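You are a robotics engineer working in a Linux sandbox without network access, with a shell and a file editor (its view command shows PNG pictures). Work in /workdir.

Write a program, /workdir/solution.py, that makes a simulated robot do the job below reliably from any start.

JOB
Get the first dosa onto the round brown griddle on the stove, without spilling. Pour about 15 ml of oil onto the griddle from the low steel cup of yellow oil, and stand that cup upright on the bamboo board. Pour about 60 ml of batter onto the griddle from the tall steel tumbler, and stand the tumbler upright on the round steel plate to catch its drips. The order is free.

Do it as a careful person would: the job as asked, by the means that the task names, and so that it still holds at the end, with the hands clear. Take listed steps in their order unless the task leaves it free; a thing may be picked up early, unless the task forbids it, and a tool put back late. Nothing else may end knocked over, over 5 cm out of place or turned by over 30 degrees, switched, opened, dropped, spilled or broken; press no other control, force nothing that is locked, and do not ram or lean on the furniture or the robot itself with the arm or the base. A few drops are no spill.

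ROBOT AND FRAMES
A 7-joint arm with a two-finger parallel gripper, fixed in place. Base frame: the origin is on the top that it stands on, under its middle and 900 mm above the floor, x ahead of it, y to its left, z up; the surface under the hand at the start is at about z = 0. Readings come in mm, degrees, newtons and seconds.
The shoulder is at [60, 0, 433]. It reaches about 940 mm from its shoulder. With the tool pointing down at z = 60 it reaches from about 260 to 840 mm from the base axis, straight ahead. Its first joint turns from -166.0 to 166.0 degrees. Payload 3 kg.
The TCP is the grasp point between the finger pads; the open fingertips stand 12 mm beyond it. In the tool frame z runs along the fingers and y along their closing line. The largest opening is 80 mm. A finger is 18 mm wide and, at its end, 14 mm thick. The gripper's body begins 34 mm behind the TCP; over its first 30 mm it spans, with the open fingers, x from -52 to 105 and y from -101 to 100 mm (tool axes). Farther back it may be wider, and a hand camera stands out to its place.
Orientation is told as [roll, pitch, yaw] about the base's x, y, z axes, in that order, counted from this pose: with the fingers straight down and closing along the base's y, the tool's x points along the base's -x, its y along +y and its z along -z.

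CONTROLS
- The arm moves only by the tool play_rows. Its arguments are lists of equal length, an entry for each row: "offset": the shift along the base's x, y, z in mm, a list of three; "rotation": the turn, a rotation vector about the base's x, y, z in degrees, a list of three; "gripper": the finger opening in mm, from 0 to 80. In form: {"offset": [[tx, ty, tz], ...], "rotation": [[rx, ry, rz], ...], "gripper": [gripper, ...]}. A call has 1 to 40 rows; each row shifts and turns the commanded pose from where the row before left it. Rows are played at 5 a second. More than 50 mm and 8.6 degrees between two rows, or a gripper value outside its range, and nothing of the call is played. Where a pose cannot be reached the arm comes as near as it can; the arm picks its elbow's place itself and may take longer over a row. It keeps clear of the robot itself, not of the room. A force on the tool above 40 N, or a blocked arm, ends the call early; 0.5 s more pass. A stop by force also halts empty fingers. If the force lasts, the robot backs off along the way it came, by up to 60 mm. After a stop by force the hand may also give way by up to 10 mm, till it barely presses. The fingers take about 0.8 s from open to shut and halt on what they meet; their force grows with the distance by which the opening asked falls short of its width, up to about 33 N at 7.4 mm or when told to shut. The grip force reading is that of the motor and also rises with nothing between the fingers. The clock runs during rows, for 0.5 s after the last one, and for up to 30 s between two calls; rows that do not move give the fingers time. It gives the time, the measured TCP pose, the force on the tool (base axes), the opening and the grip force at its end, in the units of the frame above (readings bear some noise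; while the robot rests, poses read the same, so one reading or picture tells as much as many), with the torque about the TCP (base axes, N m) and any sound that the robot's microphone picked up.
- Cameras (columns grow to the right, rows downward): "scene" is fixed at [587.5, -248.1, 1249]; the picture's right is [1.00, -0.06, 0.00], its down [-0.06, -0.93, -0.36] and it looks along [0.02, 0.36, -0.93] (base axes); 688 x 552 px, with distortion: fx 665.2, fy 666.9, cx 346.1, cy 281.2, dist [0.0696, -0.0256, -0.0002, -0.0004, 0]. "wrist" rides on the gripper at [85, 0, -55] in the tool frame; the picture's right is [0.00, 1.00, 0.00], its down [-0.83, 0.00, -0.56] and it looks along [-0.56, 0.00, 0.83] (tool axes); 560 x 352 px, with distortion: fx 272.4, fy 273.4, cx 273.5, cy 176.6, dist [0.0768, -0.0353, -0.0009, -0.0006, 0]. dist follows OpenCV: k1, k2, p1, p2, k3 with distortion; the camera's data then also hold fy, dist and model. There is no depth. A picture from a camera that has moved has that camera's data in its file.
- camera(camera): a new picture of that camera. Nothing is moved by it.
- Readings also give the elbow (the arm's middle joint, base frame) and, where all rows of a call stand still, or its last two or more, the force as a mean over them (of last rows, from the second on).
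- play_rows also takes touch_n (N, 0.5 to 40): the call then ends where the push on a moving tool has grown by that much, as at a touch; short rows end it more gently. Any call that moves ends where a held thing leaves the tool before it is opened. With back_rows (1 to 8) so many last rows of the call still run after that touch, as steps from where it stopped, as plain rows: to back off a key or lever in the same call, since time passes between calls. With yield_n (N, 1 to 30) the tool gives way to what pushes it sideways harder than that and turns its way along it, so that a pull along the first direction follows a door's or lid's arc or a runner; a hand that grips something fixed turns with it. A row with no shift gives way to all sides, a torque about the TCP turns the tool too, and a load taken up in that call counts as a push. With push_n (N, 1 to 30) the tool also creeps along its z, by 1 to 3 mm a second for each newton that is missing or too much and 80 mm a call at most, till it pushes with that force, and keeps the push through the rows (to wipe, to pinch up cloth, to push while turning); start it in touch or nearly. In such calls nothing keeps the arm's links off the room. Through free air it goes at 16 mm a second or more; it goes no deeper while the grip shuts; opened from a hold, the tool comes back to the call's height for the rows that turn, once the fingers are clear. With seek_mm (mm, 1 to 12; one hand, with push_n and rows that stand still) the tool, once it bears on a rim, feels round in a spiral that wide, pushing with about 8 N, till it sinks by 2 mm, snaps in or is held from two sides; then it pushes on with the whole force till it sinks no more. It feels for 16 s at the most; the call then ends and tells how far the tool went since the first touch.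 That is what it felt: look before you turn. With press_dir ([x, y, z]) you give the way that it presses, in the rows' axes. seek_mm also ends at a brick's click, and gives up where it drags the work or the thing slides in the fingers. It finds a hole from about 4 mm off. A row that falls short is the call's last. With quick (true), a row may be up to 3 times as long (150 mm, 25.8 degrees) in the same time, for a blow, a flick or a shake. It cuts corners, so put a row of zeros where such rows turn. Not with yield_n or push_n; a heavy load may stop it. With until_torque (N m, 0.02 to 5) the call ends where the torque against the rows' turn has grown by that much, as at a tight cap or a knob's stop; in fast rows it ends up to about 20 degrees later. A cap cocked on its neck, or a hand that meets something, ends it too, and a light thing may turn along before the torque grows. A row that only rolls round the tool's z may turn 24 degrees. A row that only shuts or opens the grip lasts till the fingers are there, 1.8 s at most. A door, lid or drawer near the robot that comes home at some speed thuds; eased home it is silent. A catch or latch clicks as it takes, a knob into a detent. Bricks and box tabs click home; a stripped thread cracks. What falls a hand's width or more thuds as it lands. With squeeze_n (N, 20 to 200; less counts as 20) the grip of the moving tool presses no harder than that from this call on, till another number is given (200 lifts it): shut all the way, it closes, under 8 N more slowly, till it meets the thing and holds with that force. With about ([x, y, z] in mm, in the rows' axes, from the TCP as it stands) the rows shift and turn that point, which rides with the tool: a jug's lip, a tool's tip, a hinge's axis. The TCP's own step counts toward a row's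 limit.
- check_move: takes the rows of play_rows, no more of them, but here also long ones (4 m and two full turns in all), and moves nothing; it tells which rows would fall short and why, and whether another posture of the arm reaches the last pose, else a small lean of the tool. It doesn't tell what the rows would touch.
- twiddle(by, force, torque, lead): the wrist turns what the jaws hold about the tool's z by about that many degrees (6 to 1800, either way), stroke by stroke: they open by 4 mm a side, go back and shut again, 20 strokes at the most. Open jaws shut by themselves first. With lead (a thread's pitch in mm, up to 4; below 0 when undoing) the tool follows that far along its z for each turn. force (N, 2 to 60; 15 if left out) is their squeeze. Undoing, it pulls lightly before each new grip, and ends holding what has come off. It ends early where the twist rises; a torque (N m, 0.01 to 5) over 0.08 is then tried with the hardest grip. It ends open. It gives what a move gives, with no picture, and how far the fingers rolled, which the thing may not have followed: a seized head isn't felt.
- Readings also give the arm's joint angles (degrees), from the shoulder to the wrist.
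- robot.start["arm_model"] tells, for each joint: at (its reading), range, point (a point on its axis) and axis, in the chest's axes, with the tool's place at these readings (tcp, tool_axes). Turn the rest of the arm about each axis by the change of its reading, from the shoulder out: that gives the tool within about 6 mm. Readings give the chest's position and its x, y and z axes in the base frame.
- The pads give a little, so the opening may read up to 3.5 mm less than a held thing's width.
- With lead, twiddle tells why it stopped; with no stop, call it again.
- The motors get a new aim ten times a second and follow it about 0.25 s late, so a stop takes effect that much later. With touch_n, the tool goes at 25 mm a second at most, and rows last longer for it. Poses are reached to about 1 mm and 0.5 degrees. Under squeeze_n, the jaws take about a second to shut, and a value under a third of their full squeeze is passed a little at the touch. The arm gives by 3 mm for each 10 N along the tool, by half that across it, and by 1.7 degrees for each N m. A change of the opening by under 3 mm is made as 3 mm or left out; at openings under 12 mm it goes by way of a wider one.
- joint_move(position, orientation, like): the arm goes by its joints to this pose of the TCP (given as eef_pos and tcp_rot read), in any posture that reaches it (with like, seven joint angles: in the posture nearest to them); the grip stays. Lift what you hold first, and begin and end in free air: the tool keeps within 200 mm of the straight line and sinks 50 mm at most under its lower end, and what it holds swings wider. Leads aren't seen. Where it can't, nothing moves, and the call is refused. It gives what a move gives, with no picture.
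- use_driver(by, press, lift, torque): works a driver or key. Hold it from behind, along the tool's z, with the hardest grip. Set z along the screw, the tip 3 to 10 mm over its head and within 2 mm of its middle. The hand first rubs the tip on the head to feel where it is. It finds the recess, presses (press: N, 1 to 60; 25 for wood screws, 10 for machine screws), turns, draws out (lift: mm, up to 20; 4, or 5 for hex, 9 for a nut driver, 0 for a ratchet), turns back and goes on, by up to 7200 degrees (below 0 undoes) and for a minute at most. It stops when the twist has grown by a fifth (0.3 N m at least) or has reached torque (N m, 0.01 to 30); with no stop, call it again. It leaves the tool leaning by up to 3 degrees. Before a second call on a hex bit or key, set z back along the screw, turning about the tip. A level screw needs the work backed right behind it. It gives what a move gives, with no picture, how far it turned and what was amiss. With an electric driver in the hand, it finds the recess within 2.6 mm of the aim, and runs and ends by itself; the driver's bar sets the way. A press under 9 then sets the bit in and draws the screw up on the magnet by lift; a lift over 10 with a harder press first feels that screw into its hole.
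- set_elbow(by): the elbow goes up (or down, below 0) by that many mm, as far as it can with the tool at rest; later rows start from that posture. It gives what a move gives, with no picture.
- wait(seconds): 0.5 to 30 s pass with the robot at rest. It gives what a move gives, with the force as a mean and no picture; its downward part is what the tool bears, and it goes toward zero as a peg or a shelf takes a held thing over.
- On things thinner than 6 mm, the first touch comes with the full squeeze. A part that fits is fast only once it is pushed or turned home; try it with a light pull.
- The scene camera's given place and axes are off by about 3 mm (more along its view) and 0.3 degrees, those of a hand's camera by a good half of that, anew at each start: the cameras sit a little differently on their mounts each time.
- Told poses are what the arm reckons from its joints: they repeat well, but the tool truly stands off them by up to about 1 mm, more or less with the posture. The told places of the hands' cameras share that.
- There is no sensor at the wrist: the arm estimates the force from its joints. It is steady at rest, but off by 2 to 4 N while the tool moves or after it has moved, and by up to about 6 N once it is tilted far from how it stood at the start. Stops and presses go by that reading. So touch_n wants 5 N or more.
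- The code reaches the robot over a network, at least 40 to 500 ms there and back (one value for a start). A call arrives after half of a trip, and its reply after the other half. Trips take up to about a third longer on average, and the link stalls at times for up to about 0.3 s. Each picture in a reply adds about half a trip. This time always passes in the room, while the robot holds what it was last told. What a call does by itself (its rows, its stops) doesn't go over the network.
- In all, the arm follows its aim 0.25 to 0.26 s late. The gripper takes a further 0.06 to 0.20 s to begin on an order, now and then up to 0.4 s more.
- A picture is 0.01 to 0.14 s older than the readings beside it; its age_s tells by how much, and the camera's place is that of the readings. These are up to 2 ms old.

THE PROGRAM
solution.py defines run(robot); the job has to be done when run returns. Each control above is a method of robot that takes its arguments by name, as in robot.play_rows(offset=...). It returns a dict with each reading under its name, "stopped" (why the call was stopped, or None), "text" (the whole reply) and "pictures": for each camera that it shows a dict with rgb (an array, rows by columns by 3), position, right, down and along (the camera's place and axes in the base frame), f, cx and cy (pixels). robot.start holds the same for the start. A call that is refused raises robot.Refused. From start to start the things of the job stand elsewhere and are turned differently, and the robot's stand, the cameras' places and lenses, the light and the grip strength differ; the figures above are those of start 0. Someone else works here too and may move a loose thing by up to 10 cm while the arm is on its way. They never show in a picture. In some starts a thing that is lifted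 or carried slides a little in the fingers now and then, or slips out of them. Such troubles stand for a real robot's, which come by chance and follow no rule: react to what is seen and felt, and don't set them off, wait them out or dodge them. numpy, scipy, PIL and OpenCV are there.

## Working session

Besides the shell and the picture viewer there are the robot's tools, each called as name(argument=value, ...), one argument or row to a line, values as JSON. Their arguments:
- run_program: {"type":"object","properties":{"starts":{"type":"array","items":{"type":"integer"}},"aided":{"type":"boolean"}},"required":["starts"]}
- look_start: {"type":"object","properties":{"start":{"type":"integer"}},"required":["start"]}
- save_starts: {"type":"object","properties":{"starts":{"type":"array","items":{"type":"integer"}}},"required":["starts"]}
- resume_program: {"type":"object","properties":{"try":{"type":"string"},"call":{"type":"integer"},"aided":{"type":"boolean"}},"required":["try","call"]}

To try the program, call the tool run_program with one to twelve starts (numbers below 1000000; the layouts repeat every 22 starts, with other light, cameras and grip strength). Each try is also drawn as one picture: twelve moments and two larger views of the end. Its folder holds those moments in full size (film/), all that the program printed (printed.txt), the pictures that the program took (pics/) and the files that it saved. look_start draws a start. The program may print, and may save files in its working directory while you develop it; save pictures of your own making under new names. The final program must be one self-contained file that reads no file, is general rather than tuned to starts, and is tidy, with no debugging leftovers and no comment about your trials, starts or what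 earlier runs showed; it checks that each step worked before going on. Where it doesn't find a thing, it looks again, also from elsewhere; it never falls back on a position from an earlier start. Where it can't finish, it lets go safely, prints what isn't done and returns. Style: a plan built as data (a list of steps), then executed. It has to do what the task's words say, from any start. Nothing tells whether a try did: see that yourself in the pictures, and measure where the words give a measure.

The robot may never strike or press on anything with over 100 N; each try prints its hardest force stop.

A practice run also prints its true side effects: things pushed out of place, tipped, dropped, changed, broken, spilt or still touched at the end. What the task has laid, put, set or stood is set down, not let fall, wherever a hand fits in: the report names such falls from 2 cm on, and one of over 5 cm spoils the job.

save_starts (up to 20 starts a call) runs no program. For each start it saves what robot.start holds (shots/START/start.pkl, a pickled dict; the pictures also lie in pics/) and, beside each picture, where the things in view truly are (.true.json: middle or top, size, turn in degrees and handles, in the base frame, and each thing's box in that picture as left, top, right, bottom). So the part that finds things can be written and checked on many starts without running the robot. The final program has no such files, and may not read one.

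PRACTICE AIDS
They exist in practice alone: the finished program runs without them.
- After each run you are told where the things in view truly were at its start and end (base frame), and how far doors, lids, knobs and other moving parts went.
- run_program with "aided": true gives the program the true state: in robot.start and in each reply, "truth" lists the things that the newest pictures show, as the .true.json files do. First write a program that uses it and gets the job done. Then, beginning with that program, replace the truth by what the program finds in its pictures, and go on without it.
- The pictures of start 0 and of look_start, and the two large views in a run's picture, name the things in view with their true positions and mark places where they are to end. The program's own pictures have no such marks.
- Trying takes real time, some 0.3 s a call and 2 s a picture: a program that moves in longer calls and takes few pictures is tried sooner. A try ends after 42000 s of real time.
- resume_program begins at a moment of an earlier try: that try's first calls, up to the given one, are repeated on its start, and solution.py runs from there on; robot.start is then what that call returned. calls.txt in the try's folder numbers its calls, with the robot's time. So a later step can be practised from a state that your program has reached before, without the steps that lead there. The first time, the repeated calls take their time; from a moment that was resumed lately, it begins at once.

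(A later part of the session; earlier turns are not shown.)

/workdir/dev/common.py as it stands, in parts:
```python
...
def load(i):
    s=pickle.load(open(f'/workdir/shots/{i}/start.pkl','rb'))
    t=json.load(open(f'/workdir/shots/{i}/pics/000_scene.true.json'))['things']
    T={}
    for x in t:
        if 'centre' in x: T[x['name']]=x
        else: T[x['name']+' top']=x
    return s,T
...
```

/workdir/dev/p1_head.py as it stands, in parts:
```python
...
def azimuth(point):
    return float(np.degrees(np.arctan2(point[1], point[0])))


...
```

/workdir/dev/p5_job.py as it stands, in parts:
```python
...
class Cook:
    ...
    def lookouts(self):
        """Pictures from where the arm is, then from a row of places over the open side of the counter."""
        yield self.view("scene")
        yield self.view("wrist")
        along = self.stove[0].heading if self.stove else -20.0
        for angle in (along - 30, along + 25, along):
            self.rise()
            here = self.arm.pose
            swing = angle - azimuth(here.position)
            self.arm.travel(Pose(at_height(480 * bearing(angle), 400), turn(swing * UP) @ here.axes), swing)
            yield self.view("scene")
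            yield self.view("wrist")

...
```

```bash
cd /workdir; cat dev/p1_head.py; cat dev/p4_arm.py; cat dev/d10.py; cat dev/d_log.py; cat dev/fin.sh dev/mk.sh
```

```text
"""Pours batter and oil onto the griddle and stands each vessel in its place.

A vessel is gripped from outside, under its flared rim.  The liquid in it is measured
from the line that it makes on the inner wall, and the vessel is tipped to the angle
at which it keeps all but the wanted amount.  Units: mm, degrees, ml, newtons.
"""
import itertools
from dataclasses import dataclass, field
from functools import partial

import cv2
import numpy as np
from scipy import linalg, ndimage, signal
from scipy.spatial.transform import Rotation

UP = np.array([0.0, 0.0, 1.0])


class Trouble(Exception):
    """A step did not work."""


# ---------------------------------------------------------------- geometry

def turn(vector):
    """The matrix of a rotation vector in degrees."""
    return Rotation.from_rotvec(np.radians(vector)).as_matrix()


def turn_vector(matrix):
    return np.degrees(Rotation.from_matrix(matrix).as_rotvec())


def unit(vector):
    return vector / np.linalg.norm(vector, axis=-1, keepdims=True)


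def bearing(degrees):
    """The level unit vector(s) at that angle from the base's x."""
    angle = np.radians(degrees)
    return np.stack([np.cos(angle), np.sin(angle), np.zeros_like(angle)], -1)


def azimuth(point):
    return float(np.degrees(np.arctan2(point[1], point[0])))


def at_height(point, z):
    return np.array([point[0], point[1], z], float)


def apart(a, b):
    """The level distance between two points."""
    return float(np.hypot(a[0] - b[0], a[1] - b[1]))


def ramp(value, zero, one):
    """0 at `zero`, 1 at `one` and beyond."""
    return np.clip((value - zero) / (one - zero), 0.0, 1.0)


# ---------------------------------------------------------------- arm

def box(xs, ys, zs):
    return np.array([(x, y, z) for x in xs for y in ys for z in zs], float)


# Points on the hand's body, its side box and its camera, in the tool frame.
HAND = np.concatenate([box((-24, 24), np.linspace(-101, 101, 9), (-34, -105)),
                       box((-55,), (-13, 13), (-44, -80)),
                       box((96,), (-13, 13), (-48,)), box((109,), (-13, 13), (-67,))])
TOOL_AT_REST = np.diag([-1.0, 1.0, -1.0])


def fingers(gap):
    """The convex parts of both fingers in the tool frame."""
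    parts = [box((-10, 10), (0, 14), (-5, 13)),
             np.concatenate([box((-10, 10), (7, 14), (-4,)), box((-10, 10), (11, 26), (-20,))]),
             box((-11, 11), (10, 26), (-20, -34))]
    return [(part + [0, gap / 2, 0]) * [1, side, 1] for part in parts for side in (-1, 1)]


@dataclass(frozen=True)
class Pose:
    """The tool: its grasp point, and its axes as columns."""
    position: np.ndarray
    axes: np.ndarray

    @property
    def heading(self):
        """The level direction in which the hand's camera stands out."""
        return azimuth(self.axes[:, 1]) + 90

    def raised(self, by):
        return Pose(self.position + by * UP, self.axes)

    def back(self, by):
        return Pose(self.position - by * bearing(self.heading), self.axes)

    def at(self, z):
        return Pose(at_height(self.position, z), self.axes)

    def place(self, points):
        return self.position + points @ self.axes.T

    def outward(self, rim):
        return Rim(self.place(rim.centre), self.axes @ rim.axis)

    def inward(self, rim):
        return Rim((rim.centre - self.position) @ self.axes, rim.axis @ self.axes)


@dataclass(frozen=True)
class Block:
    """An obstacle: a rounded rectangle that stands up to the height of `top`."""
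    top: np.ndarray
    radius: float
    half: tuple = (0.0, 0.0)
    heading: float = 0.0

    def beside(self, points):
        """The level distance of each point from it."""
        local = (points - self.top) @ turn(self.heading * UP)
        return np.maximum(np.linalg.norm(np.maximum(np.abs(local[..., :2]) - self.half, 0), axis=-1) - self.radius, 0)

    def distance(self, points):
        return float(np.hypot(self.beside(points), np.maximum(points[:, 2] - self.top[2], 0)).min())


class Kinematics:
    """The arm as a chain of turning axes."""

    def __init__(self, start):
        model = start["arm_model"]
        chest, origin = np.array(start["chest axes"]).T, np.array(start["chest position"])
        self.rest = np.array(model["at"])
        self.low, self.high = np.array(model["range"], float).T
        self.low[3] = max(self.low[3], 34.0)    # below this the elbow is stretched out
        self.points = np.array(model["point"]) @ chest.T + origin
        self.axes = unit(np.array(model["axis"]) @ chest.T)
        self.tool = Pose(chest @ model["tcp"] + origin,
                         Rotation.from_matrix(chest @ np.array(model["tool_axes"]).T).as_matrix())

    def forward(self, joints):
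        """The tool's pose, and a point and the axis of each joint."""
        rotation, shift, points, axes = np.eye(3), np.zeros(3), [], []
        for point, axis, step in zip(self.points, self.axes, turn(self.axes * (joints - self.rest)[:, None])):
            points.append(rotation @ point + shift)
            axes.append(rotation @ axis)
            rotation, shift = rotation @ step, points[-1] - rotation @ step @ point
        tool = Pose(rotation @ self.tool.position + shift, rotation @ self.tool.axes)
        return tool, np.array(points), np.array(axes)

    def solve(self, pose, joints):
        """Joint angles near the given ones that reach the pose, and their least margin to a limit."""
        middle, half = (self.low + self.high) / 2, (self.high - self.low) / 2
        for count in range(40):
            tool, points, axes = self.forward(joints)
            error = np.r_[pose.position - tool.position,
                          200 * np.radians(turn_vector(pose.axes @ tool.axes.T))]
            if count >= 8 and np.abs(error).max() < 1:
                return joints, float((half - np.abs(joints - middle)).min())
            jacobian = np.r_[np.cross(axes, tool.position - points).T, 200 * axes.T]
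            inverse = jacobian.T @ np.linalg.inv(jacobian @ jacobian.T + 25 * np.eye(6))
            relax = -0.1 * ((joints - middle) / half) ** 7 - 0.2 * np.radians(joints[2]) * np.eye(7)[2]
            step = inverse @ error + (count < 20) * (relax - inverse @ jacobian @ relax)
            step *= min(1, 0.3 / (np.abs(step).max() + 1e-9))
            joints = np.clip(joints + np.degrees(step), self.low, self.high)
        return joints, 0.0

    def margin(self, poses, joints):
        """The least margin to a joint's limit while going through these poses."""
        least = np.inf
        for pose in poses:
            joints, margin = self.solve(pose, joints)
            least = min(least, margin)
            if least <= 0:
                break
        return least


class Arm:
    """Smooth moves, the grip and the cameras."""

    def __init__(self, robot):
        self.robot = robot
        self.state = robot.start
        self.kinematics = Kinematics(robot.start)
        self.opening = float(np.clip(round(self.gap), 0, 80))
        self.eye_shift = np.zeros(3)    # how far the wrist camera sits off its told place, in tool axes

    @property
    def pose(self):
        axes = Rotation.from_euler("xyz", self.state["tcp_rot"], degrees=True).as_matrix() @ TOOL_AT_REST
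        return Pose(np.array(self.state["eef_pos"], float), axes)

    @property
    def joints(self):
        return np.array(self.state["joint angles"], float)

    @property
    def gap(self):
        return self.state["finger_gap"]

    def play(self, poses, **options):
        """Plays a row for each pose.  Returns whether the rows were stopped."""
        pairs = list(zip([self.pose, *poses], poses))
        self.state = self.robot.play_rows(offset=[(b.position - a.position).tolist() for a, b in pairs],
                                          rotation=[turn_vector(b.axes @ a.axes.T).tolist() for a, b in pairs],
                                          gripper=[self.opening] * len(pairs), **options)
        return bool(self.state["stopped"])

    def sweep(self, path, length):
        """Follows path(0) to path(1), by 1 / length a row at most, starting and stopping gently."""
        legs = int(length // 24) + 1
        count = int(np.ceil(length / legs * np.pi / 2)) + 2
        shares = (1 - np.cos(np.linspace(0, np.pi, count + 1)[1:])) / 2
        for leg in range(legs):
            poses = [path((leg + share) / legs) for share in shares]
            if self.play(poses):
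                raise Trouble(f"the arm was stopped: {self.state['stopped']}")
            if (np.linalg.norm(self.pose.position - poses[-1].position) > 8
                    or np.linalg.norm(turn_vector(self.pose.axes @ poses[-1].axes.T)) > 3):
                raise Trouble("the arm fell short of its aim")

    def way(self, goal, twist=0.0, bow=0.0, stride=30.0):
        """A path to the goal and its length in rows.

        It turns about the vertical the way round that is nearest to `twist`, and bows toward the base by `bow`.
        """
        start = self.pose
        twist += (goal.heading - start.heading - twist + 180) % 360 - 180
        rest = turn_vector(turn(-twist * UP) @ goal.axes @ start.axes.T)
        shift = goal.position - start.position
        inward = -bow * bearing(azimuth(start.position + shift / 2))

        def path(share):
            return Pose(start.position + share * shift + np.sin(np.pi * share) * inward,
                        turn(share * twist * UP) @ turn(share * rest) @ start.axes)
        return path, max((np.linalg.norm(shift) + 2 * abs(bow)) / stride, (abs(twist) + np.linalg.norm(rest)) / 7.5)

    def glide(self, goal, stride=30.0):
        path, length = self.way(goal, stride=stride)
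        if length > 0.12:
            self.sweep(path, length)

    def travel(self, goal, twist, stride=30.0):
        """A long move, bowed where the straight way would take the joints near their limits."""
        def merit(bow):
            path, _ = self.way(goal, twist, bow)
            margin = self.kinematics.margin([path(share) for share in np.linspace(0.1, 0.9, 9)], self.joints)
            return min(margin, 20) - abs(bow) / 40
        self.sweep(*self.way(goal, twist, max((0, 80, 160, 240, -80), key=merit), stride))

    def feel(self, goals, stride, force):
        """Goes through the goals in short rows until it touches something.  Returns whether it did."""
        poses = [self.pose]
        for goal in goals:
            count = int(np.linalg.norm(goal.position - poses[-1].position) // stride) + 1
            poses += [Pose(point, goal.axes) for point in np.linspace(poses[-1].position, goal.position, count + 1)[1:]]
            poses.append(goal)
        return self.play(poses[1:], touch_n=force)

    def grip(self, opening):
        self.opening = float(opening)
        self.play([self.pose] * 3)

    def rest(self, seconds):
        self.state = self.robot.wait(seconds=seconds)

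    def look(self, camera):
        view = View(self.robot.camera(camera=camera)["pictures"][camera])
        if camera == "wrist":
            view.eye += self.pose.axes @ self.eye_shift
        return view

    def parts(self):
        """The corners of each convex part of the fingers, and of the rest of the arm."""
        pose, (_, points, axes) = self.pose, self.kinematics.forward(self.joints)
        forearm = points[5] + 85 * axes[5]      # it runs along one side of the wrist
        chain = [np.zeros(3), *points[:4], forearm, points[5], pose.place(-245 * UP), pose.place(-120 * UP)]
        ball = np.concatenate([80 * np.eye(3), -80 * np.eye(3), box(*[(-48, 48)] * 3)])
        return ([pose.place(part) for part in fingers(self.gap)],
                [pose.place(HAND), *(np.concatenate([near + ball, far + ball]) for near, far in zip(chain, chain[1:]))])

    def choose(self, routes, obstacles, load=(), wrist=None):
        """Picks the route and the heading with most room for the hand and the joints.

        A route gives the poses to be reached for a heading.  Earlier routes are preferred, and so is a last
        joint near `wrist` (else near where it is).  Returns the route's number, the heading and the turn to it.
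        """
        here, best, choice = self.pose, -np.inf, None
        wrist = self.joints[6] if wrist is None else wrist
        low, high = self.kinematics.low[6], self.kinematics.high[6]
        body = np.concatenate([HAND, *load, *fingers(self.gap)])
        for number, route in enumerate(routes):
            for twist in sorted(range(-360, 361, 5), key=lambda twist: abs(self.joints[6] - twist - wrist)):
                poses = route(here.heading + twist)
                swing = (azimuth(poses[0].position) - azimuth(here.position) + 180) % 360 - 180
                joints = self.joints + [swing, 0, 0, 0, 0, 0, swing - twist]
                room = min(block.distance(pose.place(body)) for pose in poses for block in obstacles)
                score = 2 * min(room / 30, 1) - abs(joints[6] - wrist) / 400 - 0.3 * number
                if room < 5 or score + 1 <= best or not low - 40 < joints[6] < high + 40:
                    continue
                margin = min(self.kinematics.margin(poses, joints), 25)
                if margin >= 3 and score + margin / 25 > best:
                    best, choice = score + margin / 25, (number, here.heading + twist, twist)
                    self.last_choice = (room, margin)  # dev
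        if choice is None:
            raise Trouble("no way of the hand is clear and within reach")
        return choice
class Blind(Cook):
    """sees nothing in the first pictures of each search, so that all lookouts are visited"""
    def lookouts(self):
        for n, view in enumerate(super().lookouts()):
            for t in (PLATE, BOARD, *THINGS.values()):
                if t not in self.places and self.stove: self.note('look', n); self.spot(t, view)
            if n >= 6 or not self.stove: yield view
def work(c):
    c.survey()
    for t in (PLATE, BOARD, *THINGS.values()): c.places.pop(t, None)
    execute(c.spy, c, [PLAN[2], PLAN[4]])
def run(robot): dev_run(robot, Blind, work)


# ---- dev
import pickle, traceback, time
np.set_printoptions(precision=2, suppress=True, linewidth=200)
class Spy:
    def __init__(s, robot):
        s._r = robot; s.start = robot.start; s.Refused = robot.Refused; s.last = robot.start; s.log = []; s.tag = ''; s.cook = None; s.n = 0; s.moves=[]
    def __getattr__(s, name):
        def call(**kw):
            r = getattr(s._r, name)(**kw); s.n += 1
            if name == 'camera':
                h = s.cook and s.cook.hold
                s.log.append(dict(tag=s.tag, cam=kw['camera'], pic=r['pictures'][kw['camera']], truth=r.get('truth'), n=s.n,
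                                  by=[f.name for f in traceback.extract_stack()[-6:-1]],
                                  eye=s.cook.arm.eye_shift.copy(), hold=h and (h.vessel.name, h.rim.centre, h.rim.axis),
                                  read={k: v for k, v in s.last.items() if k not in ('pictures', 'truth', 'text', 'arm_model')}))
            elif 'eef_pos' in r:
                s.last = r; s.moves.append((s.n, r['t'], r['eef_pos'], r['tcp_rot'], r['joint angles'], r['finger_gap'], r['force'], r['stopped'], time.time()))
            return r
        return call
def dev_run(robot, cls, work):
    spy = Spy(robot); cook = cls(spy); spy.cook = cook; cook.spy = spy
    out = open('notes.txt', 'w')
    def note(*w):
        if w[0] in ('held', 'pinch') and spy.log[-1]['truth']:
            p = cook.arm.pose; t = [x for x in spy.log[-1]['truth'] if 'centre' in x and x['name'] in ('oil cup', 'steel tumbler') and np.linalg.norm(x['centre'] - p.position) < 110]
            if t: w += ('TRUE', t[0]['tilt'], np.round((t[0]['centre'] - p.position) @ p.axes))
        print(f'[{spy.n} p{len(spy.log)-1} t{spy.last["t"]:.0f}]', *w, file=out, flush=True)
    cook.note = note
    import builtins
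    globals()['print'] = lambda *w, **k: (builtins.print(*w, **k), k or builtins.print('>>', *w, file=out, flush=True))
    try: work(cook)
    except Exception as e: traceback.print_exc(file=out); print('EXC', repr(e))
    finally:
        pickle.dump(spy.log, open('log.pkl', 'wb')); pickle.dump(spy.moves, open('moves.pkl', 'wb'))
        q = np.array([m[4] for m in spy.moves]); note('q min', q.min(0), 'max', q.max(0))
#!/bin/sh
cd /workdir/dev; cat p1_head.py p2_view.py p3_vessel.py p4_arm.py p5_job.py | grep -v '# dev$' > /tmp/final.py
python - <<'P'
import re
s=open('/tmp/final.py').read()
s=re.sub(r'\n+(# -{20,} )',r'\n\n\n\1',s).rstrip()+'\n'
open('/workdir/solution.py','w').write(s)
P
#!/bin/sh
cd /workdir/dev; cat "$@" > ../solution.py
```

```bash
cd /workdir; for d in runs/035_*; do echo == $d; cat $d/notes.txt | head -40; done; python - <<'E'
import pickle,numpy as np
np.set_printoptions(precision=0,suppress=True,linewidth=200)
for m in pickle.load(open('runs/035_start127/moves.pkl','rb')): print(m[0],np.array(m[2]),np.array(m[3]),np.array(m[4]),m[7])
E
```

```text
== runs/035_start1013
[1 p0 t0] spot griddle 1.29 [801. 333. 140.]
[1 p0 t0] stove 359.0 320.0
[1 p0 t0] spot steel plate 0.28 [ 252. -396.   20.]
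[1 p0 t0] spot bamboo board 1.0 [372. 291.  18.]
[1 p0 t0] spot steel tumbler 1.12 [582. -33.  96.]
[1 p0 t0] spot oil cup 1.0 [852. -66.  25.]
[2 p1 t0] look 0
[2 p1 t0] spot steel plate 0.28 [ 252. -396.   20.]
[2 p1 t0] look 0
[2 p1 t0] spot bamboo board 1.0 [372. 291.  18.]
[2 p1 t0] look 0
[2 p1 t0] spot steel tumbler 1.14 [582. -33.  96.]
[2 p1 t0] look 0
[2 p1 t0] spot oil cup 0.99 [852. -66.  25.]
[3 p2 t0] look 1
[3 p2 t0] spot steel plate 0.11 [ 969. -240.   20.]
[3 p2 t0] look 1
[3 p2 t0] spot bamboo board 0.48 [459. 264.  18.]
[3 p2 t0] look 1
[3 p2 t0] spot steel tumbler 0.92 [582. -33.  96.]
[3 p2 t0] look 1
[3 p2 t0] spot oil cup 0.7 [852. -69.  25.]
>> Trouble: the arm fell short of its aim
[8 p3 t19] look 0
[8 p3 t19] spot steel plate 1.2 [381.  -9.  20.]
[8 p3 t19] look 0
[8 p3 t19] spot bamboo board 1.0 [375. 291.  18.]
[8 p3 t19] look 0
[8 p3 t19] spot steel tumbler 1.2 [585. -33.  96.]
[8 p3 t19] look 0
[8 p3 t19] spot oil cup 0.99 [852. -66.  25.]
[9 p4 t19] look 1
[9 p4 t19] spot steel plate 0.25 [384.  -9.  20.]
[9 p4 t19] look 1
[9 p4 t19] spot bamboo board 0.29 [ 690. -750.   18.]
[9 p4 t19] look 1
[9 p4 t19] spot steel tumbler 0.38 [420. -81.  96.]
[9 p4 t19] look 1
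[9 p4 t19] spot oil cup 0.0 [ 219. -750.   25.]
>> Trouble: the arm fell short of its aim
== runs/035_start103
[1 p0 t0] spot griddle 1.29 [798. 336. 140.]
[1 p0 t0] stove 359.0 320.0
[1 p0 t0] spot steel plate 0.65 [399. -27.  20.]
[1 p0 t0] spot bamboo board 1.0 [375. 294.  18.]
[1 p0 t0] spot steel tumbler 0.98 [636.  24.  96.]
[1 p0 t0] spot oil cup 0.95 [795.   9.  25.]
[2 p1 t0] look 0
[2 p1 t0] spot steel plate 0.65 [399. -27.  20.]
[2 p1 t0] look 0
[2 p1 t0] spot bamboo board 1.0 [375. 294.  18.]
[2 p1 t0] look 0
[2 p1 t0] spot steel tumbler 0.97 [636.  24.  96.]
[2 p1 t0] look 0
[2 p1 t0] spot oil cup 0.96 [792.   9.  25.]
[3 p2 t0] look 1
[3 p2 t0] spot steel plate 0.63 [399. -30.  20.]
[3 p2 t0] look 1
[3 p2 t0] spot bamboo board 0.81 [426. 264.  18.]
[3 p2 t0] look 1
[3 p2 t0] spot steel tumbler 0.83 [636.  21.  96.]
[3 p2 t0] look 1
[3 p2 t0] spot oil cup 0.52 [798.   0.  25.]
>> Trouble: the arm fell short of its aim
[8 p3 t17] look 0
[8 p3 t17] spot steel plate 1.18 [402. -27.  20.]
[8 p3 t17] look 0
[8 p3 t17] spot bamboo board 1.0 [375. 294.  18.]
[8 p3 t17] look 0
[8 p3 t17] spot steel tumbler 0.96 [636.  24.  96.]
[8 p3 t17] look 0
[8 p3 t17] spot oil cup 0.95 [792.   9.  25.]
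[9 p4 t17] look 1
[9 p4 t17] spot steel plate 0.62 [402. -33.  20.]
[9 p4 t17] look 1
[9 p4 t17] spot bamboo board 0.36 [ 681. -738.   18.]
[9 p4 t17] look 1
[9 p4 t17] spot steel tumbler 0.41 [447. -90.  96.]
[9 p4 t17] look 1
[9 p4 t17] spot oil cup 0.0 [ 219. -750.   25.]
>> Trouble: the arm fell short of its aim
== runs/035_start1051
[1 p0 t0] spot griddle 1.21 [ 801. -321.  140.]
[1 p0 t0] stove 314.0 276.0
[1 p0 t0] spot steel plate 1.18 [ 159. -222.   20.]
[1 p0 t0] spot bamboo board 0.86 [501. -57.  18.]
[1 p0 t0] spot steel tumbler 1.1 [ 339. -366.   96.]
[1 p0 t0] spot oil cup 1.0 [ 645. -558.   25.]
[2 p1 t0] look 0
[2 p1 t0] spot steel plate 1.19 [ 159. -222.   20.]
[2 p1 t0] look 0
[2 p1 t0] spot bamboo board 0.86 [501. -57.  18.]
[2 p1 t0] look 0
[2 p1 t0] spot steel tumbler 1.08 [ 339. -366.   96.]
[2 p1 t0] look 0
[2 p1 t0] spot oil cup 1.0 [ 642. -555.   25.]
[3 p2 t0] look 1
[3 p2 t0] spot steel plate 0.1 [ 387. -726.   20.]
[3 p2 t0] look 1
[3 p2 t0] spot bamboo board 1.0 [477. -60.  18.]
[3 p2 t0] look 1
[3 p2 t0] spot steel tumbler 1.18 [ 339. -369.   96.]
[3 p2 t0] look 1
[3 p2 t0] spot oil cup 0.68 [ 645. -561.   25.]
>> Trouble: the arm fell short of its aim
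[8 p3 t16] look 0
[8 p3 t16] spot steel plate 0.39 [  33. -729.   20.]
[8 p3 t16] look 0
[8 p3 t16] spot bamboo board 1.0 [474. -45.  18.]
[8 p3 t16] look 0
[8 p3 t16] spot steel tumbler 1.08 [ 339. -366.   96.]
[8 p3 t16] look 0
[8 p3 t16] spot oil cup 1.0 [ 645. -558.   25.]
[9 p4 t16] look 1
[9 p4 t16] spot steel plate 1.06 [ 165. -228.   20.]
[9 p4 t16] look 1
[9 p4 t16] spot bamboo board 0.0 [ 384. -288.   18.]
[9 p4 t16] look 1
[9 p4 t16] spot steel tumbler 0.51 [ 162. -192.   96.]
[9 p4 t16] look 1
[9 p4 t16] spot oil cup 0.0 [   3. -750.   25.]
>> Trouble: the arm fell short of its aim
== runs/035_start127
[1 p0 t0] spot griddle 1.25 [ 801. -324.  140.]
[1 p0 t0] stove 314.0 275.0
[1 p0 t0] spot steel plate 0.49 [ 162. -222.   20.]
[1 p0 t0] spot bamboo board 0.97 [480. -54.  18.]
[1 p0 t0] spot steel tumbler 0.35 [ 177. -300.   96.]
[1 p0 t0] spot oil cup 0.99 [ 648. -555.   25.]
[2 p1 t0] look 0
[2 p1 t0] spot steel plate 0.49 [ 162. -222.   20.]
[2 p1 t0] look 0
[2 p1 t0] spot bamboo board 0.98 [480. -54.  18.]
[2 p1 t0] look 0
[2 p1 t0] spot steel tumbler 0.35 [ 177. -300.   96.]
[2 p1 t0] look 0
[2 p1 t0] spot oil cup 0.99 [ 648. -555.   25.]
[3 p2 t0] look 1
[3 p2 t0] spot steel plate 0.07 [ 717. -198.   20.]
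[3 p2 t0] look 1
[3 p2 t0] spot bamboo board 1.0 [477. -54.  18.]
[3 p2 t0] look 1
[3 p2 t0] spot steel tumbler 0.9 [ 345. -369.   96.]
[3 p2 t0] look 1
[3 p2 t0] spot oil cup 0.67 [ 648. -561.   25.]
>> Trouble: the arm fell short of its aim
[8 p3 t16] look 0
[8 p3 t16] spot steel plate 1.07 [ 159. -225.   20.]
[8 p3 t16] look 0
[8 p3 t16] spot bamboo board 1.0 [468. -60.  18.]
[8 p3 t16] look 0
[8 p3 t16] spot steel tumbler 1.19 [ 345. -369.   96.]
[8 p3 t16] look 0
[8 p3 t16] spot oil cup 0.99 [ 648. -555.   25.]
[9 p4 t16] look 1
[9 p4 t16] spot steel plate 1.07 [ 165. -225.   20.]
[9 p4 t16] look 1
[9 p4 t16] spot bamboo board 0.0 [ 384. -288.   18.]
[9 p4 t16] look 1
[9 p4 t16] spot steel tumbler 0.45 [ 168. -207.   96.]
[9 p4 t16] look 1
[9 p4 t16] spot oil cup 0.0 [   3. -750.   25.]
>> Trouble: the arm fell short of its aim
4 [ 266. -358.  394.] [ -0.   0. 157.] [  15.  -56.  -65.  142.  -51.   77. -177.] None
5 [ 228. -385.  396.] [  -0.   -0. -162.] [  31.  -99.  -62.  137.  -75.  115. -209.] None
6 [ 228. -385.  397.] [  -0.   -0. -162.] [  31.  -99.  -62.  137.  -75.  115. -209.] None
7 [ 228. -385.  397.] [  -0.   -0. -162.] [  31.  -99.  -62.  137.  -75.  115. -209.] None
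10 [ 231. -381.  397.] [  -0.   -1. -161.] [  32.  -98.  -62.  137.  -75.  116. -209.] None
11 [ 231. -381.  397.] [  -0.   -1. -161.] [  32.  -98.  -62.  137.  -75.  116. -209.] None
12 [ 231. -381.  397.] [  -0.   -1. -161.] [  32.  -98.  -62.  137.  -75.  116. -209.] None
15 [ 235. -378.  399.] [  -1.   -1. -160.] [  32.  -98.  -62.  137.  -74.  116. -209.] None
16 [ 235. -378.  399.] [  -1.   -1. -160.] [  32.  -98.  -62.  137.  -74.  116. -209.] None
17 [ 235. -378.  399.] [  -1.   -1. -160.] [  32.  -98.  -62.  137.  -74.  116. -209.] None
20 [ 239. -374.  400.] [  -0.   -2. -160.] [  33.  -98.  -62.  137.  -75.  117. -209.] None
21 [ 238. -374.  400.] [  -0.   -2. -160.] [  33.  -98.  -62.  137.  -75.  117. -209.] None
22 [ 238. -374.  400.] [  -0.   -2. -160.] [  33.  -98.  -62.  137.  -75.  117. -209.] None
25 [ 241. -371.  402.] [  -1.   -2. -158.] [  34.  -98.  -61.  137.  -74.  118. -209.] None
26 [ 241. -371.  402.] [  -1.   -2. -158.] [  34.  -98.  -61.  137.  -74.  118. -209.] None
27 [ 241. -371.  402.] [  -1.   -2. -158.] [  34.  -98.  -61.  137.  -74.  118. -209.] None
```

```bash
cd /workdir; cat dev/p2_view.py dev/p3_vessel.py; cat dev/g9.py dev/sm.py
```

```text
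# ---------------------------------------------------------------- pictures

def filled(mask, pixels):
    """The mask, with the hull of these pixels and a margin round it set."""
    hull = cv2.convexHull(np.round(pixels).astype(np.int32))
    return cv2.polylines(cv2.fillConvexPoly(mask, hull, 1), [hull], True, 1, 9)


class View:
    """A picture with its camera.  `hidden` masks what the robot itself covers."""

    def __init__(self, picture):
        self.rgb = np.asarray(picture["rgb"], np.float32)
        self.eye = np.array(picture["position"], float)
        self.axes = np.array([picture["right"], picture["down"], picture["along"]], float)
        self.focal = np.array([picture["f"], picture.get("fy", picture["f"])], float)
        self.middle = np.array([picture["cx"], picture["cy"]], float)
        self.dist = np.array(picture.get("dist", np.zeros(5)), float)
        self.hidden = np.zeros(self.rgb.shape[:2], np.uint8)

    def project(self, points):
        local = (np.asarray(points, float) - self.eye) @ self.axes.T
        depth = np.maximum(local[..., 2], 1e-3)
        x, y = local[..., 0] / depth, local[..., 1] / depth
        r2 = np.minimum(x * x + y * y, 1.8)
        k1, k2, p1, p2, k3 = self.dist
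        gain = 1 + r2 * (k1 + r2 * (k2 + r2 * k3))
        u = x * gain + 2 * p1 * np.clip(x * y, -2, 2) + p2 * (r2 + 2 * np.minimum(x * x, 2))
        v = y * gain + 2 * p2 * np.clip(x * y, -2, 2) + p1 * (r2 + 2 * np.minimum(y * y, 2))
        return np.clip(np.stack([u, v], -1) * self.focal + self.middle, -5000, 5000)

    def sample(self, pixels, image=None):
        """Values at a two-dimensional array of pixels, and which of them are in plain sight."""
        u, v = (np.ascontiguousarray(pixels[..., i], np.float32) for i in (0, 1))
        values = cv2.remap(self.rgb if image is None else image, u, v, cv2.INTER_LINEAR,
                           borderMode=cv2.BORDER_REPLICATE)
        hidden = cv2.remap(self.hidden, u, v, cv2.INTER_NEAREST,
                           borderMode=cv2.BORDER_CONSTANT, borderValue=1)
        return values, hidden == 0

    def hide(self, points):
        """Masks the convex body with these corners."""
        filled(self.hidden, self.project(points))

    def roughness(self):
        """Local speckle: high on granite, low on steel, wood and tiles."""
        grey = self.rgb.mean(2)
        smooth = cv2.GaussianBlur(grey, (0, 0), 2)
        return (np.abs(grey - smooth) / (smooth + 5)).astype(np.float32)

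    def granite(self):
        """The mean colour and the roughness of the counter top, which stand in for white."""
        rough = cv2.medianBlur(np.clip(self.roughness() * 500, 0, 255).astype(np.uint8), 11)
        counter = rough >= 0.7 * np.percentile(rough, 90)
        return self.rgb[counter].mean(0), max(float(np.median(rough[counter])) / 500, 1e-3)


class TopView:
    """A picture redrawn as seen from above, true to scale on the level of `centre`."""

    def __init__(self, view, granite, centre, half, step):
        white, speckle = granite
        ticks = np.arange(-half, half + step / 2, step)
        x, y = np.meshgrid(centre[0] + ticks, centre[1] + ticks)
        self.points = np.stack([x, y, np.full_like(x, centre[2])], -1)
        self.step = step
        pixels = view.project(self.points)
        span = np.linalg.norm(view.eye - centre) / view.focal[0] / step
        rgb, self.seen = view.sample(pixels, cv2.GaussianBlur(view.rgb, (0, 0), max(0.5, 0.5 / span)))
        self.log = np.log(rgb / white + 0.02)
        soft = cv2.GaussianBlur(self.log, (0, 0), max(1.0, 0.8 * span))
        self.light = np.exp(soft.mean(2))
        self.red, self.yellow = soft[..., 0] - soft[..., 1], soft[..., 1] - soft[..., 2]
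        rough = view.sample(pixels, cv2.GaussianBlur(view.roughness(), (0, 0), 2))[0]
        self.smooth = ramp(rough / speckle, 0.9, 0.45)

    def _ring(self, inner, outer):
        ticks = np.arange(-int(outer / self.step) - 1, int(outer / self.step) + 2) * self.step
        offset = ticks[None, :] + 1j * ticks[:, None]
        depth = np.minimum(np.abs(offset) - inner if inner else np.inf, outer - np.abs(offset))
        weight = np.clip(depth / self.step + 0.5, 0, 1)
        return weight / weight.sum(), np.angle(offset)

    def _average(self, values, weight, kernel):
        share = signal.fftconvolve(self.seen.astype(np.float32), weight, "same")
        return signal.fftconvolve(values * self.seen, kernel, "same").real / np.maximum(share, 0.55)

    def mean(self, values, inner, outer):
        """The mean of `values` over a ring round each point."""
        weight, _ = self._ring(inner, outer)
        return self._average(values, weight, weight)

    def roundness(self, radius, band=2.5):
        """How well edges follow a circle round each point: 0 for clutter, 1 at best."""
        gx = cv2.Sobel(self.log, cv2.CV_32F, 1, 0) / 8
        gy = cv2.Sobel(self.log, cv2.CV_32F, 0, 1) / 8
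        edges = ((gx + 1j * gy) ** 2).sum(2) / ((gx * gx + gy * gy).sum(2) + 0.003)
        weight, angle = self._ring(radius - band, radius + band)
        return self._average(edges, weight, weight * np.exp(-2j * angle))

    def rays(self, values, distances, aside):
        """`values` along a ray from the middle for each degree, shifted sideways by `aside`."""
        angles = np.arange(360.0)[:, None]
        offsets = distances[:, None] * bearing(angles) + aside * bearing(angles + 90)
        column, row, _ = np.round(offsets / self.step).astype(int).transpose(2, 0, 1) + len(values) // 2
        return (values * self.seen)[row, column]


def griddle_score(top):
    """A brown disc, whose middle may be covered with batter."""
    brown = ramp(top.red, 0.04, 0.11) * ramp(top.red, 0.6, 0.45) * ramp(top.yellow - top.red, 0.06, -0.02)
    return (top.mean(brown, 100, 136) - top.mean(brown, 146, 166)) * 0.5 + top.roundness(140)


def plate_score(top):
    steel = top.smooth * ramp(top.red, -0.01, -0.05) * ramp(np.abs(top.yellow + 0.04), 0.14, 0.08)
    return top.mean(steel, 0, 98) * (top.roundness(120, 4) + top.roundness(102, 4))


def tumbler_score(top):
    grey = ramp(top.red, 0.02, -0.03) * ramp(top.red, -0.25, -0.18) * ramp(np.abs(top.yellow), 0.2, 0.12)
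    dark = ramp(top.light, 1.0, 0.7)
    fill = top.mean(grey * ramp(top.light, 1.35, 0.95), 0, 33)
    return fill * (top.roundness(37) + 0.5 * (top.mean(dark, 27, 35) - top.mean(dark, 40, 48)))


def oil_cup_score(top):
    oil = ramp(top.yellow, 0.2, 0.35) * ramp(np.abs(top.red), 0.14, 0.07)
    return top.mean(oil, 0, 26) - 2 * top.mean(oil, 42, 60)


def board_score(top):
    """Bare bamboo, far from the board's edges and easy to reach."""
    wood = (ramp(top.yellow, 0.04, 0.09) * ramp(top.yellow, 0.45, 0.35) * ramp(top.red, -0.05, -0.01)
            * ramp(top.yellow - top.red, -0.03, 0.02) * ramp(top.light, 0.6, 0.8) * top.smooth)
    wood = ramp(top.mean(wood, 0, 9), 0.4, 0.6)
    reach = np.linalg.norm(top.points[..., :2], axis=2)
    return top.mean(wood, 0, 140) - top.mean(1 - wood, 0, 60) - np.abs(reach - 480) / 3000


# ---------------------------------------------------------------- vessels

HEAD = 2.0      # how high a liquid stands over the lip as its flow dies down
PITCH = 0.2     # height of a row in an unrolled wall


@dataclass(frozen=True)
class Vessel:
    """The shape of a round vessel and the way to take it."""
    name: str
    height: float
    edges: tuple        # circles that show at the mouth: (radius, depth under the rim)
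    foot: float         # radius at the bottom
    bore: tuple         # inside profile from the floor up: (height, radius)
    width: float        # the fingers' gap when they hold it
    depth: float        # how far under the rim they hold it
    dips: tuple         # steepness of the fingers, the preferred one first
    steepest: float     # the most that it is ever tipped
    line: object        # rates where its liquid meets the unrolled wall
    trust: float        # the weight of a level that is read, against what the tilt lets expect
    cling: float = 0.0  # ml by which what runs out falls short of what the level tells

    @property
    def radius(self):
        return self.edges[0][0]

    def inner(self, z):
        return np.interp(z, *zip(*self.bore))

    def outline(self, rim):
        """Points round it, with its mouth at that rim."""
        ring = rim.centre + rim.spokes(16) * (self.radius + 1)
        return np.concatenate([ring, ring - rim.axis * self.height])

    def volume(self, level, tilt=0.0):
        """The ml under a surface that crosses the axis at that level."""
        z = np.linspace(self.bore[0][0], self.height, 1000)
        radius = self.inner(z)
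        chord = np.clip((z - level) / (radius * max(np.tan(np.radians(tilt)), 1e-3)), -1, 1)
        area = radius ** 2 * (np.arccos(chord) - chord * np.sqrt(1 - chord ** 2))
        return float(area.sum() * (z[1] - z[0]) / 1000)

    def kept(self, tilt):
        """The ml that stay in at that tilt, when the flow has all but stopped."""
        angle = np.radians(tilt)
        brim = max(z - radius * np.tan(angle) for z, radius in self.bore[1:])
        return self.volume(brim + HEAD / np.cos(angle), tilt)

    def tilt_keeping(self, ml):
        tilts = np.arange(self.steepest, 0, -1.0)
        return float(np.interp(ml, [self.kept(tilt) for tilt in tilts], tilts))


@dataclass(frozen=True)
class Rim:
    """Where a vessel is: the middle of its mouth and its axis."""
    centre: np.ndarray
    axis: np.ndarray = field(default_factory=UP.copy)

    def moved(self, rotation, pivot, shift):
        return Rim(pivot + shift + rotation @ (self.centre - pivot), rotation @ self.axis)

    def spokes(self, count):
        """Unit vectors round the axis."""
        first = unit(np.cross(self.axis, np.eye(3)[np.argmin(np.abs(self.axis))]))
        angle = np.linspace(0, 2 * np.pi, count, endpoint=False)[:, None]
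        return np.cos(angle) * first + np.sin(angle) * np.cross(self.axis, first)

    @property
    def tilt(self):
        return float(np.degrees(np.arccos(np.clip(self.axis[2], -1, 1))))


def fit_rim(view, vessel, guess, pivot, freedoms):
    """Fits the mouth of a vessel, and its foot where that shows, to the edges in a picture.

    Each row of `freedoms` is a shift and a turn about `pivot` by which `guess` may
    well be off.  Returns the rim, and the length of outline that lies on edges over that of the mouth.
    """
    count, pitch = 240, 0.5
    across = np.arange(-30, 30.1, pitch)
    middle = len(across) // 2
    spokes = guess.spokes(count)
    circles = [guess.centre - guess.axis * depth + spokes * radius
               for radius, depth in (*vessel.edges, (vessel.foot, vessel.height))]
    near_side = (spokes @ (view.eye - guess.centre) > vessel.foot / 2)[:, None]
    model = np.concatenate(circles) - pivot
    log = cv2.GaussianBlur(np.log(view.rgb + 25), (0, 0), 0.8)
    slopes = [cv2.Sobel(log, cv2.CV_32F, dx, 1 - dx) / 8 for dx in (1, 0)]
    rays = np.arange(len(model))
    random = np.random.default_rng(0)

    def outline(x):
        motion = x @ freedoms
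        return view.project(pivot + motion[:3] + model @ turn(motion[3:]).T)

    def probe(x):
        """Edge strength across the outline, and how the outline moves with x."""
        pixels = outline(x)
        loops = pixels.reshape(-1, count, 2)
        tangent = unit(np.roll(loops, -1, 1) - np.roll(loops, 1, 1) + 1e-9).reshape(-1, 2)
        normal = tangent[:, ::-1] * [1, -1]
        strip = pixels[:, None] + across[None, :, None] * normal[:, None]
        (gx, seen), (gy, _) = (view.sample(strip, slope) for slope in slopes)
        mouth = filled(np.zeros_like(view.hidden), loops[0])
        seen[-count:] &= near_side & (view.sample(strip[-count:], mouth)[0] == 0)
        on, off = (((gx * d[:, :1, None] + gy * d[:, 1:, None]) ** 2).sum(2) for d in (normal, tangent))
        moves = np.stack([((outline(x + 0.01 * e) - pixels) * normal).sum(1) * 100
                          for e in np.eye(len(x))], 1)
        return np.sqrt(on) * seen, (on - off) / (on + off + 0.03 ** 2) * seen, seen, moves

    x = np.zeros(len(freedoms))
    for width in (1.0, 0.4):
        _, aligned, _, moves = probe(x)
        mean, spread = np.zeros(len(x)), np.eye(len(x)) * width ** 2
        for blur in (5, 4, 3, 2, 1.5, 1) if width == 1 else (2, 1.5, 1, 1):
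            tries = random.multivariate_normal(mean, spread, 2500)
            index = np.clip(np.round(tries @ moves[::2].T / pitch) + middle, 0, 2 * middle).astype(int)
            score = ndimage.gaussian_filter1d(aligned, blur, axis=1)[rays[::2], index].mean(1)
            best = tries[np.argsort(0.004 * ((x + tries) ** 2).sum(1) - score)[:50]]
            mean, spread = best.mean(0), 2 * np.cov(best.T) + 1e-5 * np.eye(len(x))
        x = x + mean
    for width in (1.5, 1.2, 1.0, 1.0, 1.0, 1.0):
        strength, aligned, seen, moves = probe(x)
        weight = (strength * np.maximum(aligned, 0)) ** 3 * np.exp(-0.5 * (across / width) ** 2)
        offset = weight @ across / (weight.sum(1) + 1e-12)
        trust = np.maximum(aligned[:, middle], 0) ** 2 / (1 + (offset / 0.4) ** 2)
        normal = (moves * trust[:, None]).T
        x = x + np.linalg.solve(normal @ moves + 2 * np.eye(len(x)), normal @ offset - 2 * x)
    motion, visible = x @ freedoms, seen[:-count, middle]
    quality = aligned[:, middle].sum() / max(visible.sum(), 0.4 * len(visible))
    return guess.moved(turn(motion[3:]), pivot, motion[:3]), float(quality)


def standing_freedoms(level, height):
    return np.diag([level, level, height, 0.0, 0.0, 0.0])[:3]


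def held_freedoms(axes, shifts, turns):
    """Shifts along and turns about the tool's axes."""
    return linalg.block_diag((axes * shifts).T, (axes * turns).T)


def fit_held(view, vessel, last, pose):
    """Fits a held vessel: as it last sat in the fingers, unless it clearly has slid or swung."""
    rim, quality = fit_rim(view, vessel, last, pose.position,
                           held_freedoms(pose.axes, (0.7, 0.3, 0.7), (0.4, 0.7, 0.4)))
    needed = quality + 0.1
    for swing in (0, -12, 12, -24, 24):
        if abs(swing) > 20 and quality > 0.7:
            break
        other, better = fit_rim(view, vessel, last.moved(turn(swing * pose.axes[:, 1]), pose.position, 0),
                                pose.position, held_freedoms(pose.axes, (4.0, 1.0, 4.0), (1.5, 6.0, 1.5)))
        if better > needed:
            rim, quality, needed = other, better, better + 0.03
    return rim, quality


def unroll_wall(view, vessel, rim, levels, count=360):
    """The inner wall where liquid of each of these levels would meet it, and where it is seen."""
    spokes = rim.spokes(count)
    z = levels[:, None] - vessel.inner(levels)[:, None] * spokes[:, 2] / rim.axis[2]
    points = rim.centre + (z - vessel.height)[..., None] * rim.axis + vessel.inner(z)[..., None] * spokes
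    rgb, seen = view.sample(view.project(points))
    sight = view.eye - points
    radius, depth = vessel.edges[-1]
    mouth = rim.centre - rim.axis * depth
    crossing = points + sight * (((mouth - points) @ rim.axis) / (sight @ rim.axis))[..., None]
    facing = -(unit(sight) * spokes).sum(2)
    return rgb, seen & (np.linalg.norm(crossing - mouth, axis=2) < radius - 1) & (facing > 0.12)


def edge_below(values, seen, span):
    """On an unrolled wall, the mean under each level less the mean over it."""
    rows = round(span / PITCH)
    kernel = np.r_[np.ones(rows), 0, -np.ones(rows)] / rows
    return (ndimage.correlate1d(values, kernel, axis=0, mode="nearest")
            * ndimage.minimum_filter1d(seen, len(kernel), axis=0, mode="nearest"))


def batter_line(log, seen):
    """A crisp and lasting step in brightness."""
    near, far = (edge_below(log.mean(2), seen, span) for span in (1.2, 4.0))
    return np.tanh(np.abs(near) / 0.2) * ramp(far * np.sign(near), 0, 0.3)


def oil_line(log, seen):
    """Grey steel that turns darker and greenish yellow."""
    tint = cv2.blur(2 * log[..., 1] - log[..., 0] - log[..., 2], (7, 3))
    high = slice(-round(9 / PITCH), None)
    dry = np.median(tint[high][seen[high]]) if seen[high].any() else np.inf
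    oil = ramp(tint - dry, 0.03, 0.16)
    above = ndimage.correlate1d(oil, np.r_[np.zeros(20), np.ones(15) / 15], axis=0, mode="nearest")
    darker = np.tanh(-edge_below(log.mean(2), seen, 1.0) / 0.2)
    return (0.6 * edge_below(oil, seen, 1.5) * ramp(above, 1.0, 0.4)
            + 0.4 * darker * ramp(edge_below(oil, seen, 3.0), 0, 0.3))


def read_level(view, vessel, rim):
    """The level of the liquid in a vessel that is about upright, or None where no line shows."""
    levels, angles = np.arange(0, 0.75 * vessel.height, PITCH), np.arange(-85, 86)
    rgb, seen = unroll_wall(view, vessel, rim, levels)
    seen = ndimage.minimum_filter1d(seen, 7, axis=1, mode="wrap")
    columns = (round(azimuth(seen.sum(0) @ bearing(np.arange(360.0)))) + angles) % 360
    rgb, seen = rgb[:, columns], seen[:, columns]
    if not seen.any():
        return None
    evidence, across = vessel.line(np.log(rgb + 8), seen), np.arange(len(angles))
    best, level = 0.35, None
    for slope, bend in itertools.product(np.linspace(-1, 1, 13), np.linspace(-1, 1, 7)):
        curve = 0.045 * slope * np.sin(np.radians(angles)) + 0.06 * bend * (1 - np.cos(np.radians(angles)))
        rows = np.arange(len(levels))[:, None] + np.round(curve * vessel.height / PITCH).astype(int)
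        rows = np.clip(rows, 0, len(levels) - 1)
        shown = seen[rows, across]
        score = evidence[rows, across].sum(1) / np.maximum(shown.sum(1), 50) - 0.06 * slope ** 2 - 0.04 * bend ** 2
        line = np.argmax(score)
        if score[line] > best:
            best, level = score[line], float(levels[rows[line, shown[line]]].mean())
    return level


TUMBLER = Vessel("steel tumbler", 96.5, edges=((37.2, 0.0),), foot=28.5,
                 bore=((1.5, 27.7), (88.0, 32.5), (96.5, 36.5)),
                 width=66.0, depth=16.0, dips=(66, 75), steepest=82.0, line=batter_line, trust=0.5, cling=6.0)
OIL_CUP = Vessel("oil cup", 41.7, edges=((41.7, 0.0), (36.6, 1.5)), foot=33.0,
                 bore=((1.5, 32.2), (40.2, 36.3), (41.7, 41.0)),
                 width=72.0, depth=14.0, dips=(75, 66, 83), steepest=58.0, line=oil_line, trust=1.0)
from g2 import *
K=Kinematics(load(0)[0])
def clear(q,rot):
    tool,pts,ax=K.forward(np.array(q)); Rm=turn(rot*UP)
    seg=lambda a,b,r:[(p,r) for p in np.linspace(a,b,6)]
    B=seg(tool.place(-130*UP),tool.place(-240*UP),50)+seg(pts[5]-10*ax[5],pts[5]+85*ax[5],55)+seg(pts[3],pts[5]+85*ax[5],55)+[(p,0) for p in tool.place(HAND)]
    P=np.array([b[0] for b in B])@Rm.T; r=np.array([b[1] for b in B])
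    wall=(630-P[:,1]-r).min()
    d=np.stack([np.maximum(P[:,0]-100,0),np.maximum(460-P[:,1],0),np.maximum(550-P[:,2],0)],1); shelf=(np.linalg.norm(d,axis=1)-r).min()
    plant=(np.hypot(np.maximum(np.hypot(P[:,0]-578,P[:,1]-539)-78,0),np.maximum(P[:,2]-221,0))-r).min()
    return wall,shelf,plant
if __name__=='__main__':
  out=[]
  for f in sorted(sum((glob.glob(f'/workdir/runs/{p}/moves.pkl') for p in sys.argv[1:]),[])):
    n=f.split('/')[3]; i=int(n.split('start')[1]); M=pickle.load(open(f,'rb'))
    C=np.array([clear(m[4],45 if i%22==17 else 0) for m in M]); out.append((n,C.min(0),[M[k][2] for k in C.argmin(0)]))
  for j,nm in enumerate(('wall','shelf','plant')): print(nm,[(n,round(c[j]),np.round(p[j]).tolist()) for n,c,p in sorted(out,key=lambda o:o[1][j])[:5]],len(out))
import re,sys,glob
for d in sorted(glob.glob('/workdir/runs/'+sys.argv[1])):
    out=d.split('/')[-1]+': '; last=None
    for l in open(d+'/notes.txt'):
        w=l.split('] ',1)[-1].strip()
        if w.startswith('pinch'): out+='\n  GRIP '+' '.join(w.split()[1:2])+' '+re.search(r'q \S+',w).group(0)+' :'; last=None
        elif w.startswith('held'):
            m=re.search(r'held (\S+) \[(.*?)\] \[(.*?)\] q (\S+) tilt (\S+)',w); c=list(map(float,m[2].split())); a=float(m[3].split()[0]); t=re.search(r'TRUE (\d+)',w); z=re.search(r'level (\S+)',w)
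            if last is None or abs(a-last[0])>1.2 or max(abs(x-y) for x,y in zip(c,last[1]))>1.2: out+=f' <{m[1]} {c[0]:.0f},{c[2]:.0f} a{a:.1f}>'; last=(a,c)
            out+=f' {float(m[5]):.0f}'+(f'/{t[1]}' if t and abs(int(t[1])-float(m[5]))>1.2 else '')+(f'q{m[4]}' if float(m[4])<.65 else '')+(f'L{z[1]}' if z else '')
        elif l.startswith('>>'): out+='\n  '+l.strip()[:150]+'\n   '
        elif w.startswith('POURED'): out+=' {'+re.search(r'(\S+) full',w)[1]+'}'
        elif w.startswith('stood'): out+=' '+' '.join(w.split())
        elif w.startswith('down'): out+=' dn'+re.search(r'\[(.*?)\]',w)[1].split()[2]
    print(out)
```

```bash
cd /workdir/dev; python - <<'E'
s=open('p1_head.py').read()
s=s.replace('''def at_height(point, z):''','''def shortest(angle):
    """The same turn, between -180 and 180."""
    return (angle + 180) % 360 - 180


def at_height(point, z):''')
open('p1_head.py','w').write(s)
s=open('p4_arm.py').read()
s=s.replace("twist += (goal.heading - start.heading - twist + 180) % 360 - 180","twist += shortest(goal.heading - start.heading - twist)")
s=s.replace("swing = (azimuth(poses[0].position) - azimuth(here.position) + 180) % 360 - 180","swing = shortest(azimuth(poses[0].position) - azimuth(here.position))")
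open('p4_arm.py','w').write(s)
s=open('p5_job.py').read()
s=s.replace("swing = angle - azimuth(here.position)","swing = shortest(angle - azimuth(here.position))")
open('p5_job.py','w').write(s)
E
grep -n shortest p*.py; ./mk.sh p1_head.py p2_view.py p3_vessel.py p4_arm.py p5_job.py d_log.py d10.py; diff <(cat p1_head.py p2_view.py p3_vessel.py p4_arm.py p5_job.py | grep -v '# dev$') final_v1.py
```

```text
p1_head.py:48:def shortest(angle):
p4_arm.py:173:        twist += shortest(goal.heading - start.heading - twist)
p4_arm.py:240:                swing = shortest(azimuth(poses[0].position) - azimuth(here.position))
p5_job.py:172:            swing = shortest(angle - azimuth(here.position))
48,52d47
< def shortest(angle):
<     """The same turn, between -180 and 180."""
<     return (angle + 180) % 360 - 180
< 
< 
64a60,61
> 
> 
604c601
<         twist += shortest(goal.heading - start.heading - twist)
---
>         twist += (goal.heading - start.heading - twist + 180) % 360 - 180
671c668
<                 swing = shortest(azimuth(poses[0].position) - azimuth(here.position))
---
>                 swing = (azimuth(poses[0].position) - azimuth(here.position) + 180) % 360 - 180
698d694
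<     stay: float = 0.05  # by how much a place has to score better for each 100 mm from the one expected
703,704c699
< BOARD = Thing("bamboo board", board_score, level=18.0, needed=0.65, radius=140.0, top=18.0, floor=18.0, slack=120.0,
<               stay=0.2)
---
> BOARD = Thing("bamboo board", board_score, level=18.0, needed=0.65, radius=140.0, top=18.0, floor=18.0, slack=120.0)
807,812d801
<     def open_counter(self, points):
<         """Which points lie off the stove, ahead of the robot's stand and well away from the wall and its shelf."""
<         stove = self.stove[0]
<         local, base = ((point - stove.top) @ turn(stove.heading * UP) for point in (points, np.zeros(3)))
<         return (stove.beside(points) > 0) & (local[..., 0] > base[0] + 230) & (local[..., 1] * np.sign(base[1]) > -70)
< 
835c824
<         allowed = (np.hypot(x, y) > 245) & (np.hypot(x, y) < 1020) & (x > 0)
---
>         allowed = (np.hypot(x, y) > 245) & (np.hypot(x, y) < 1020) & (x > 0) & (np.abs(y) < 2.2 * x + 100)
838c827
<             score, needed, allowed = score - thing.stay * away / 100, 0.75 * needed, allowed & (away < 150)
---
>             score, needed, allowed = score - away / 2000, 0.75 * needed, allowed & (away < 150)
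840c829
<             allowed &= self.open_counter(top.points)
---
>             allowed &= self.stove[0].beside(top.points) > 0
845c834
<         """Pictures from where the arm is, then from a row of places over the open side of the counter."""
---
>         """Pictures from where the arm is, then from a row of places over the counter."""
848,849c837
<         along = self.stove[0].heading if self.stove else -20.0
<         for angle in (along - 30, along + 25, along):
---
>         for angle in (25, -10, -45, 55):
852,853c840,841
<             swing = shortest(angle - azimuth(here.position))
<             self.arm.travel(Pose(at_height(480 * bearing(angle), 400), turn(swing * UP) @ here.axes), swing)
---
>             swing = angle - azimuth(here.position)
>             self.arm.travel(Pose(at_height(600 * bearing(angle), 420), turn(swing * UP) @ here.axes), swing)
```

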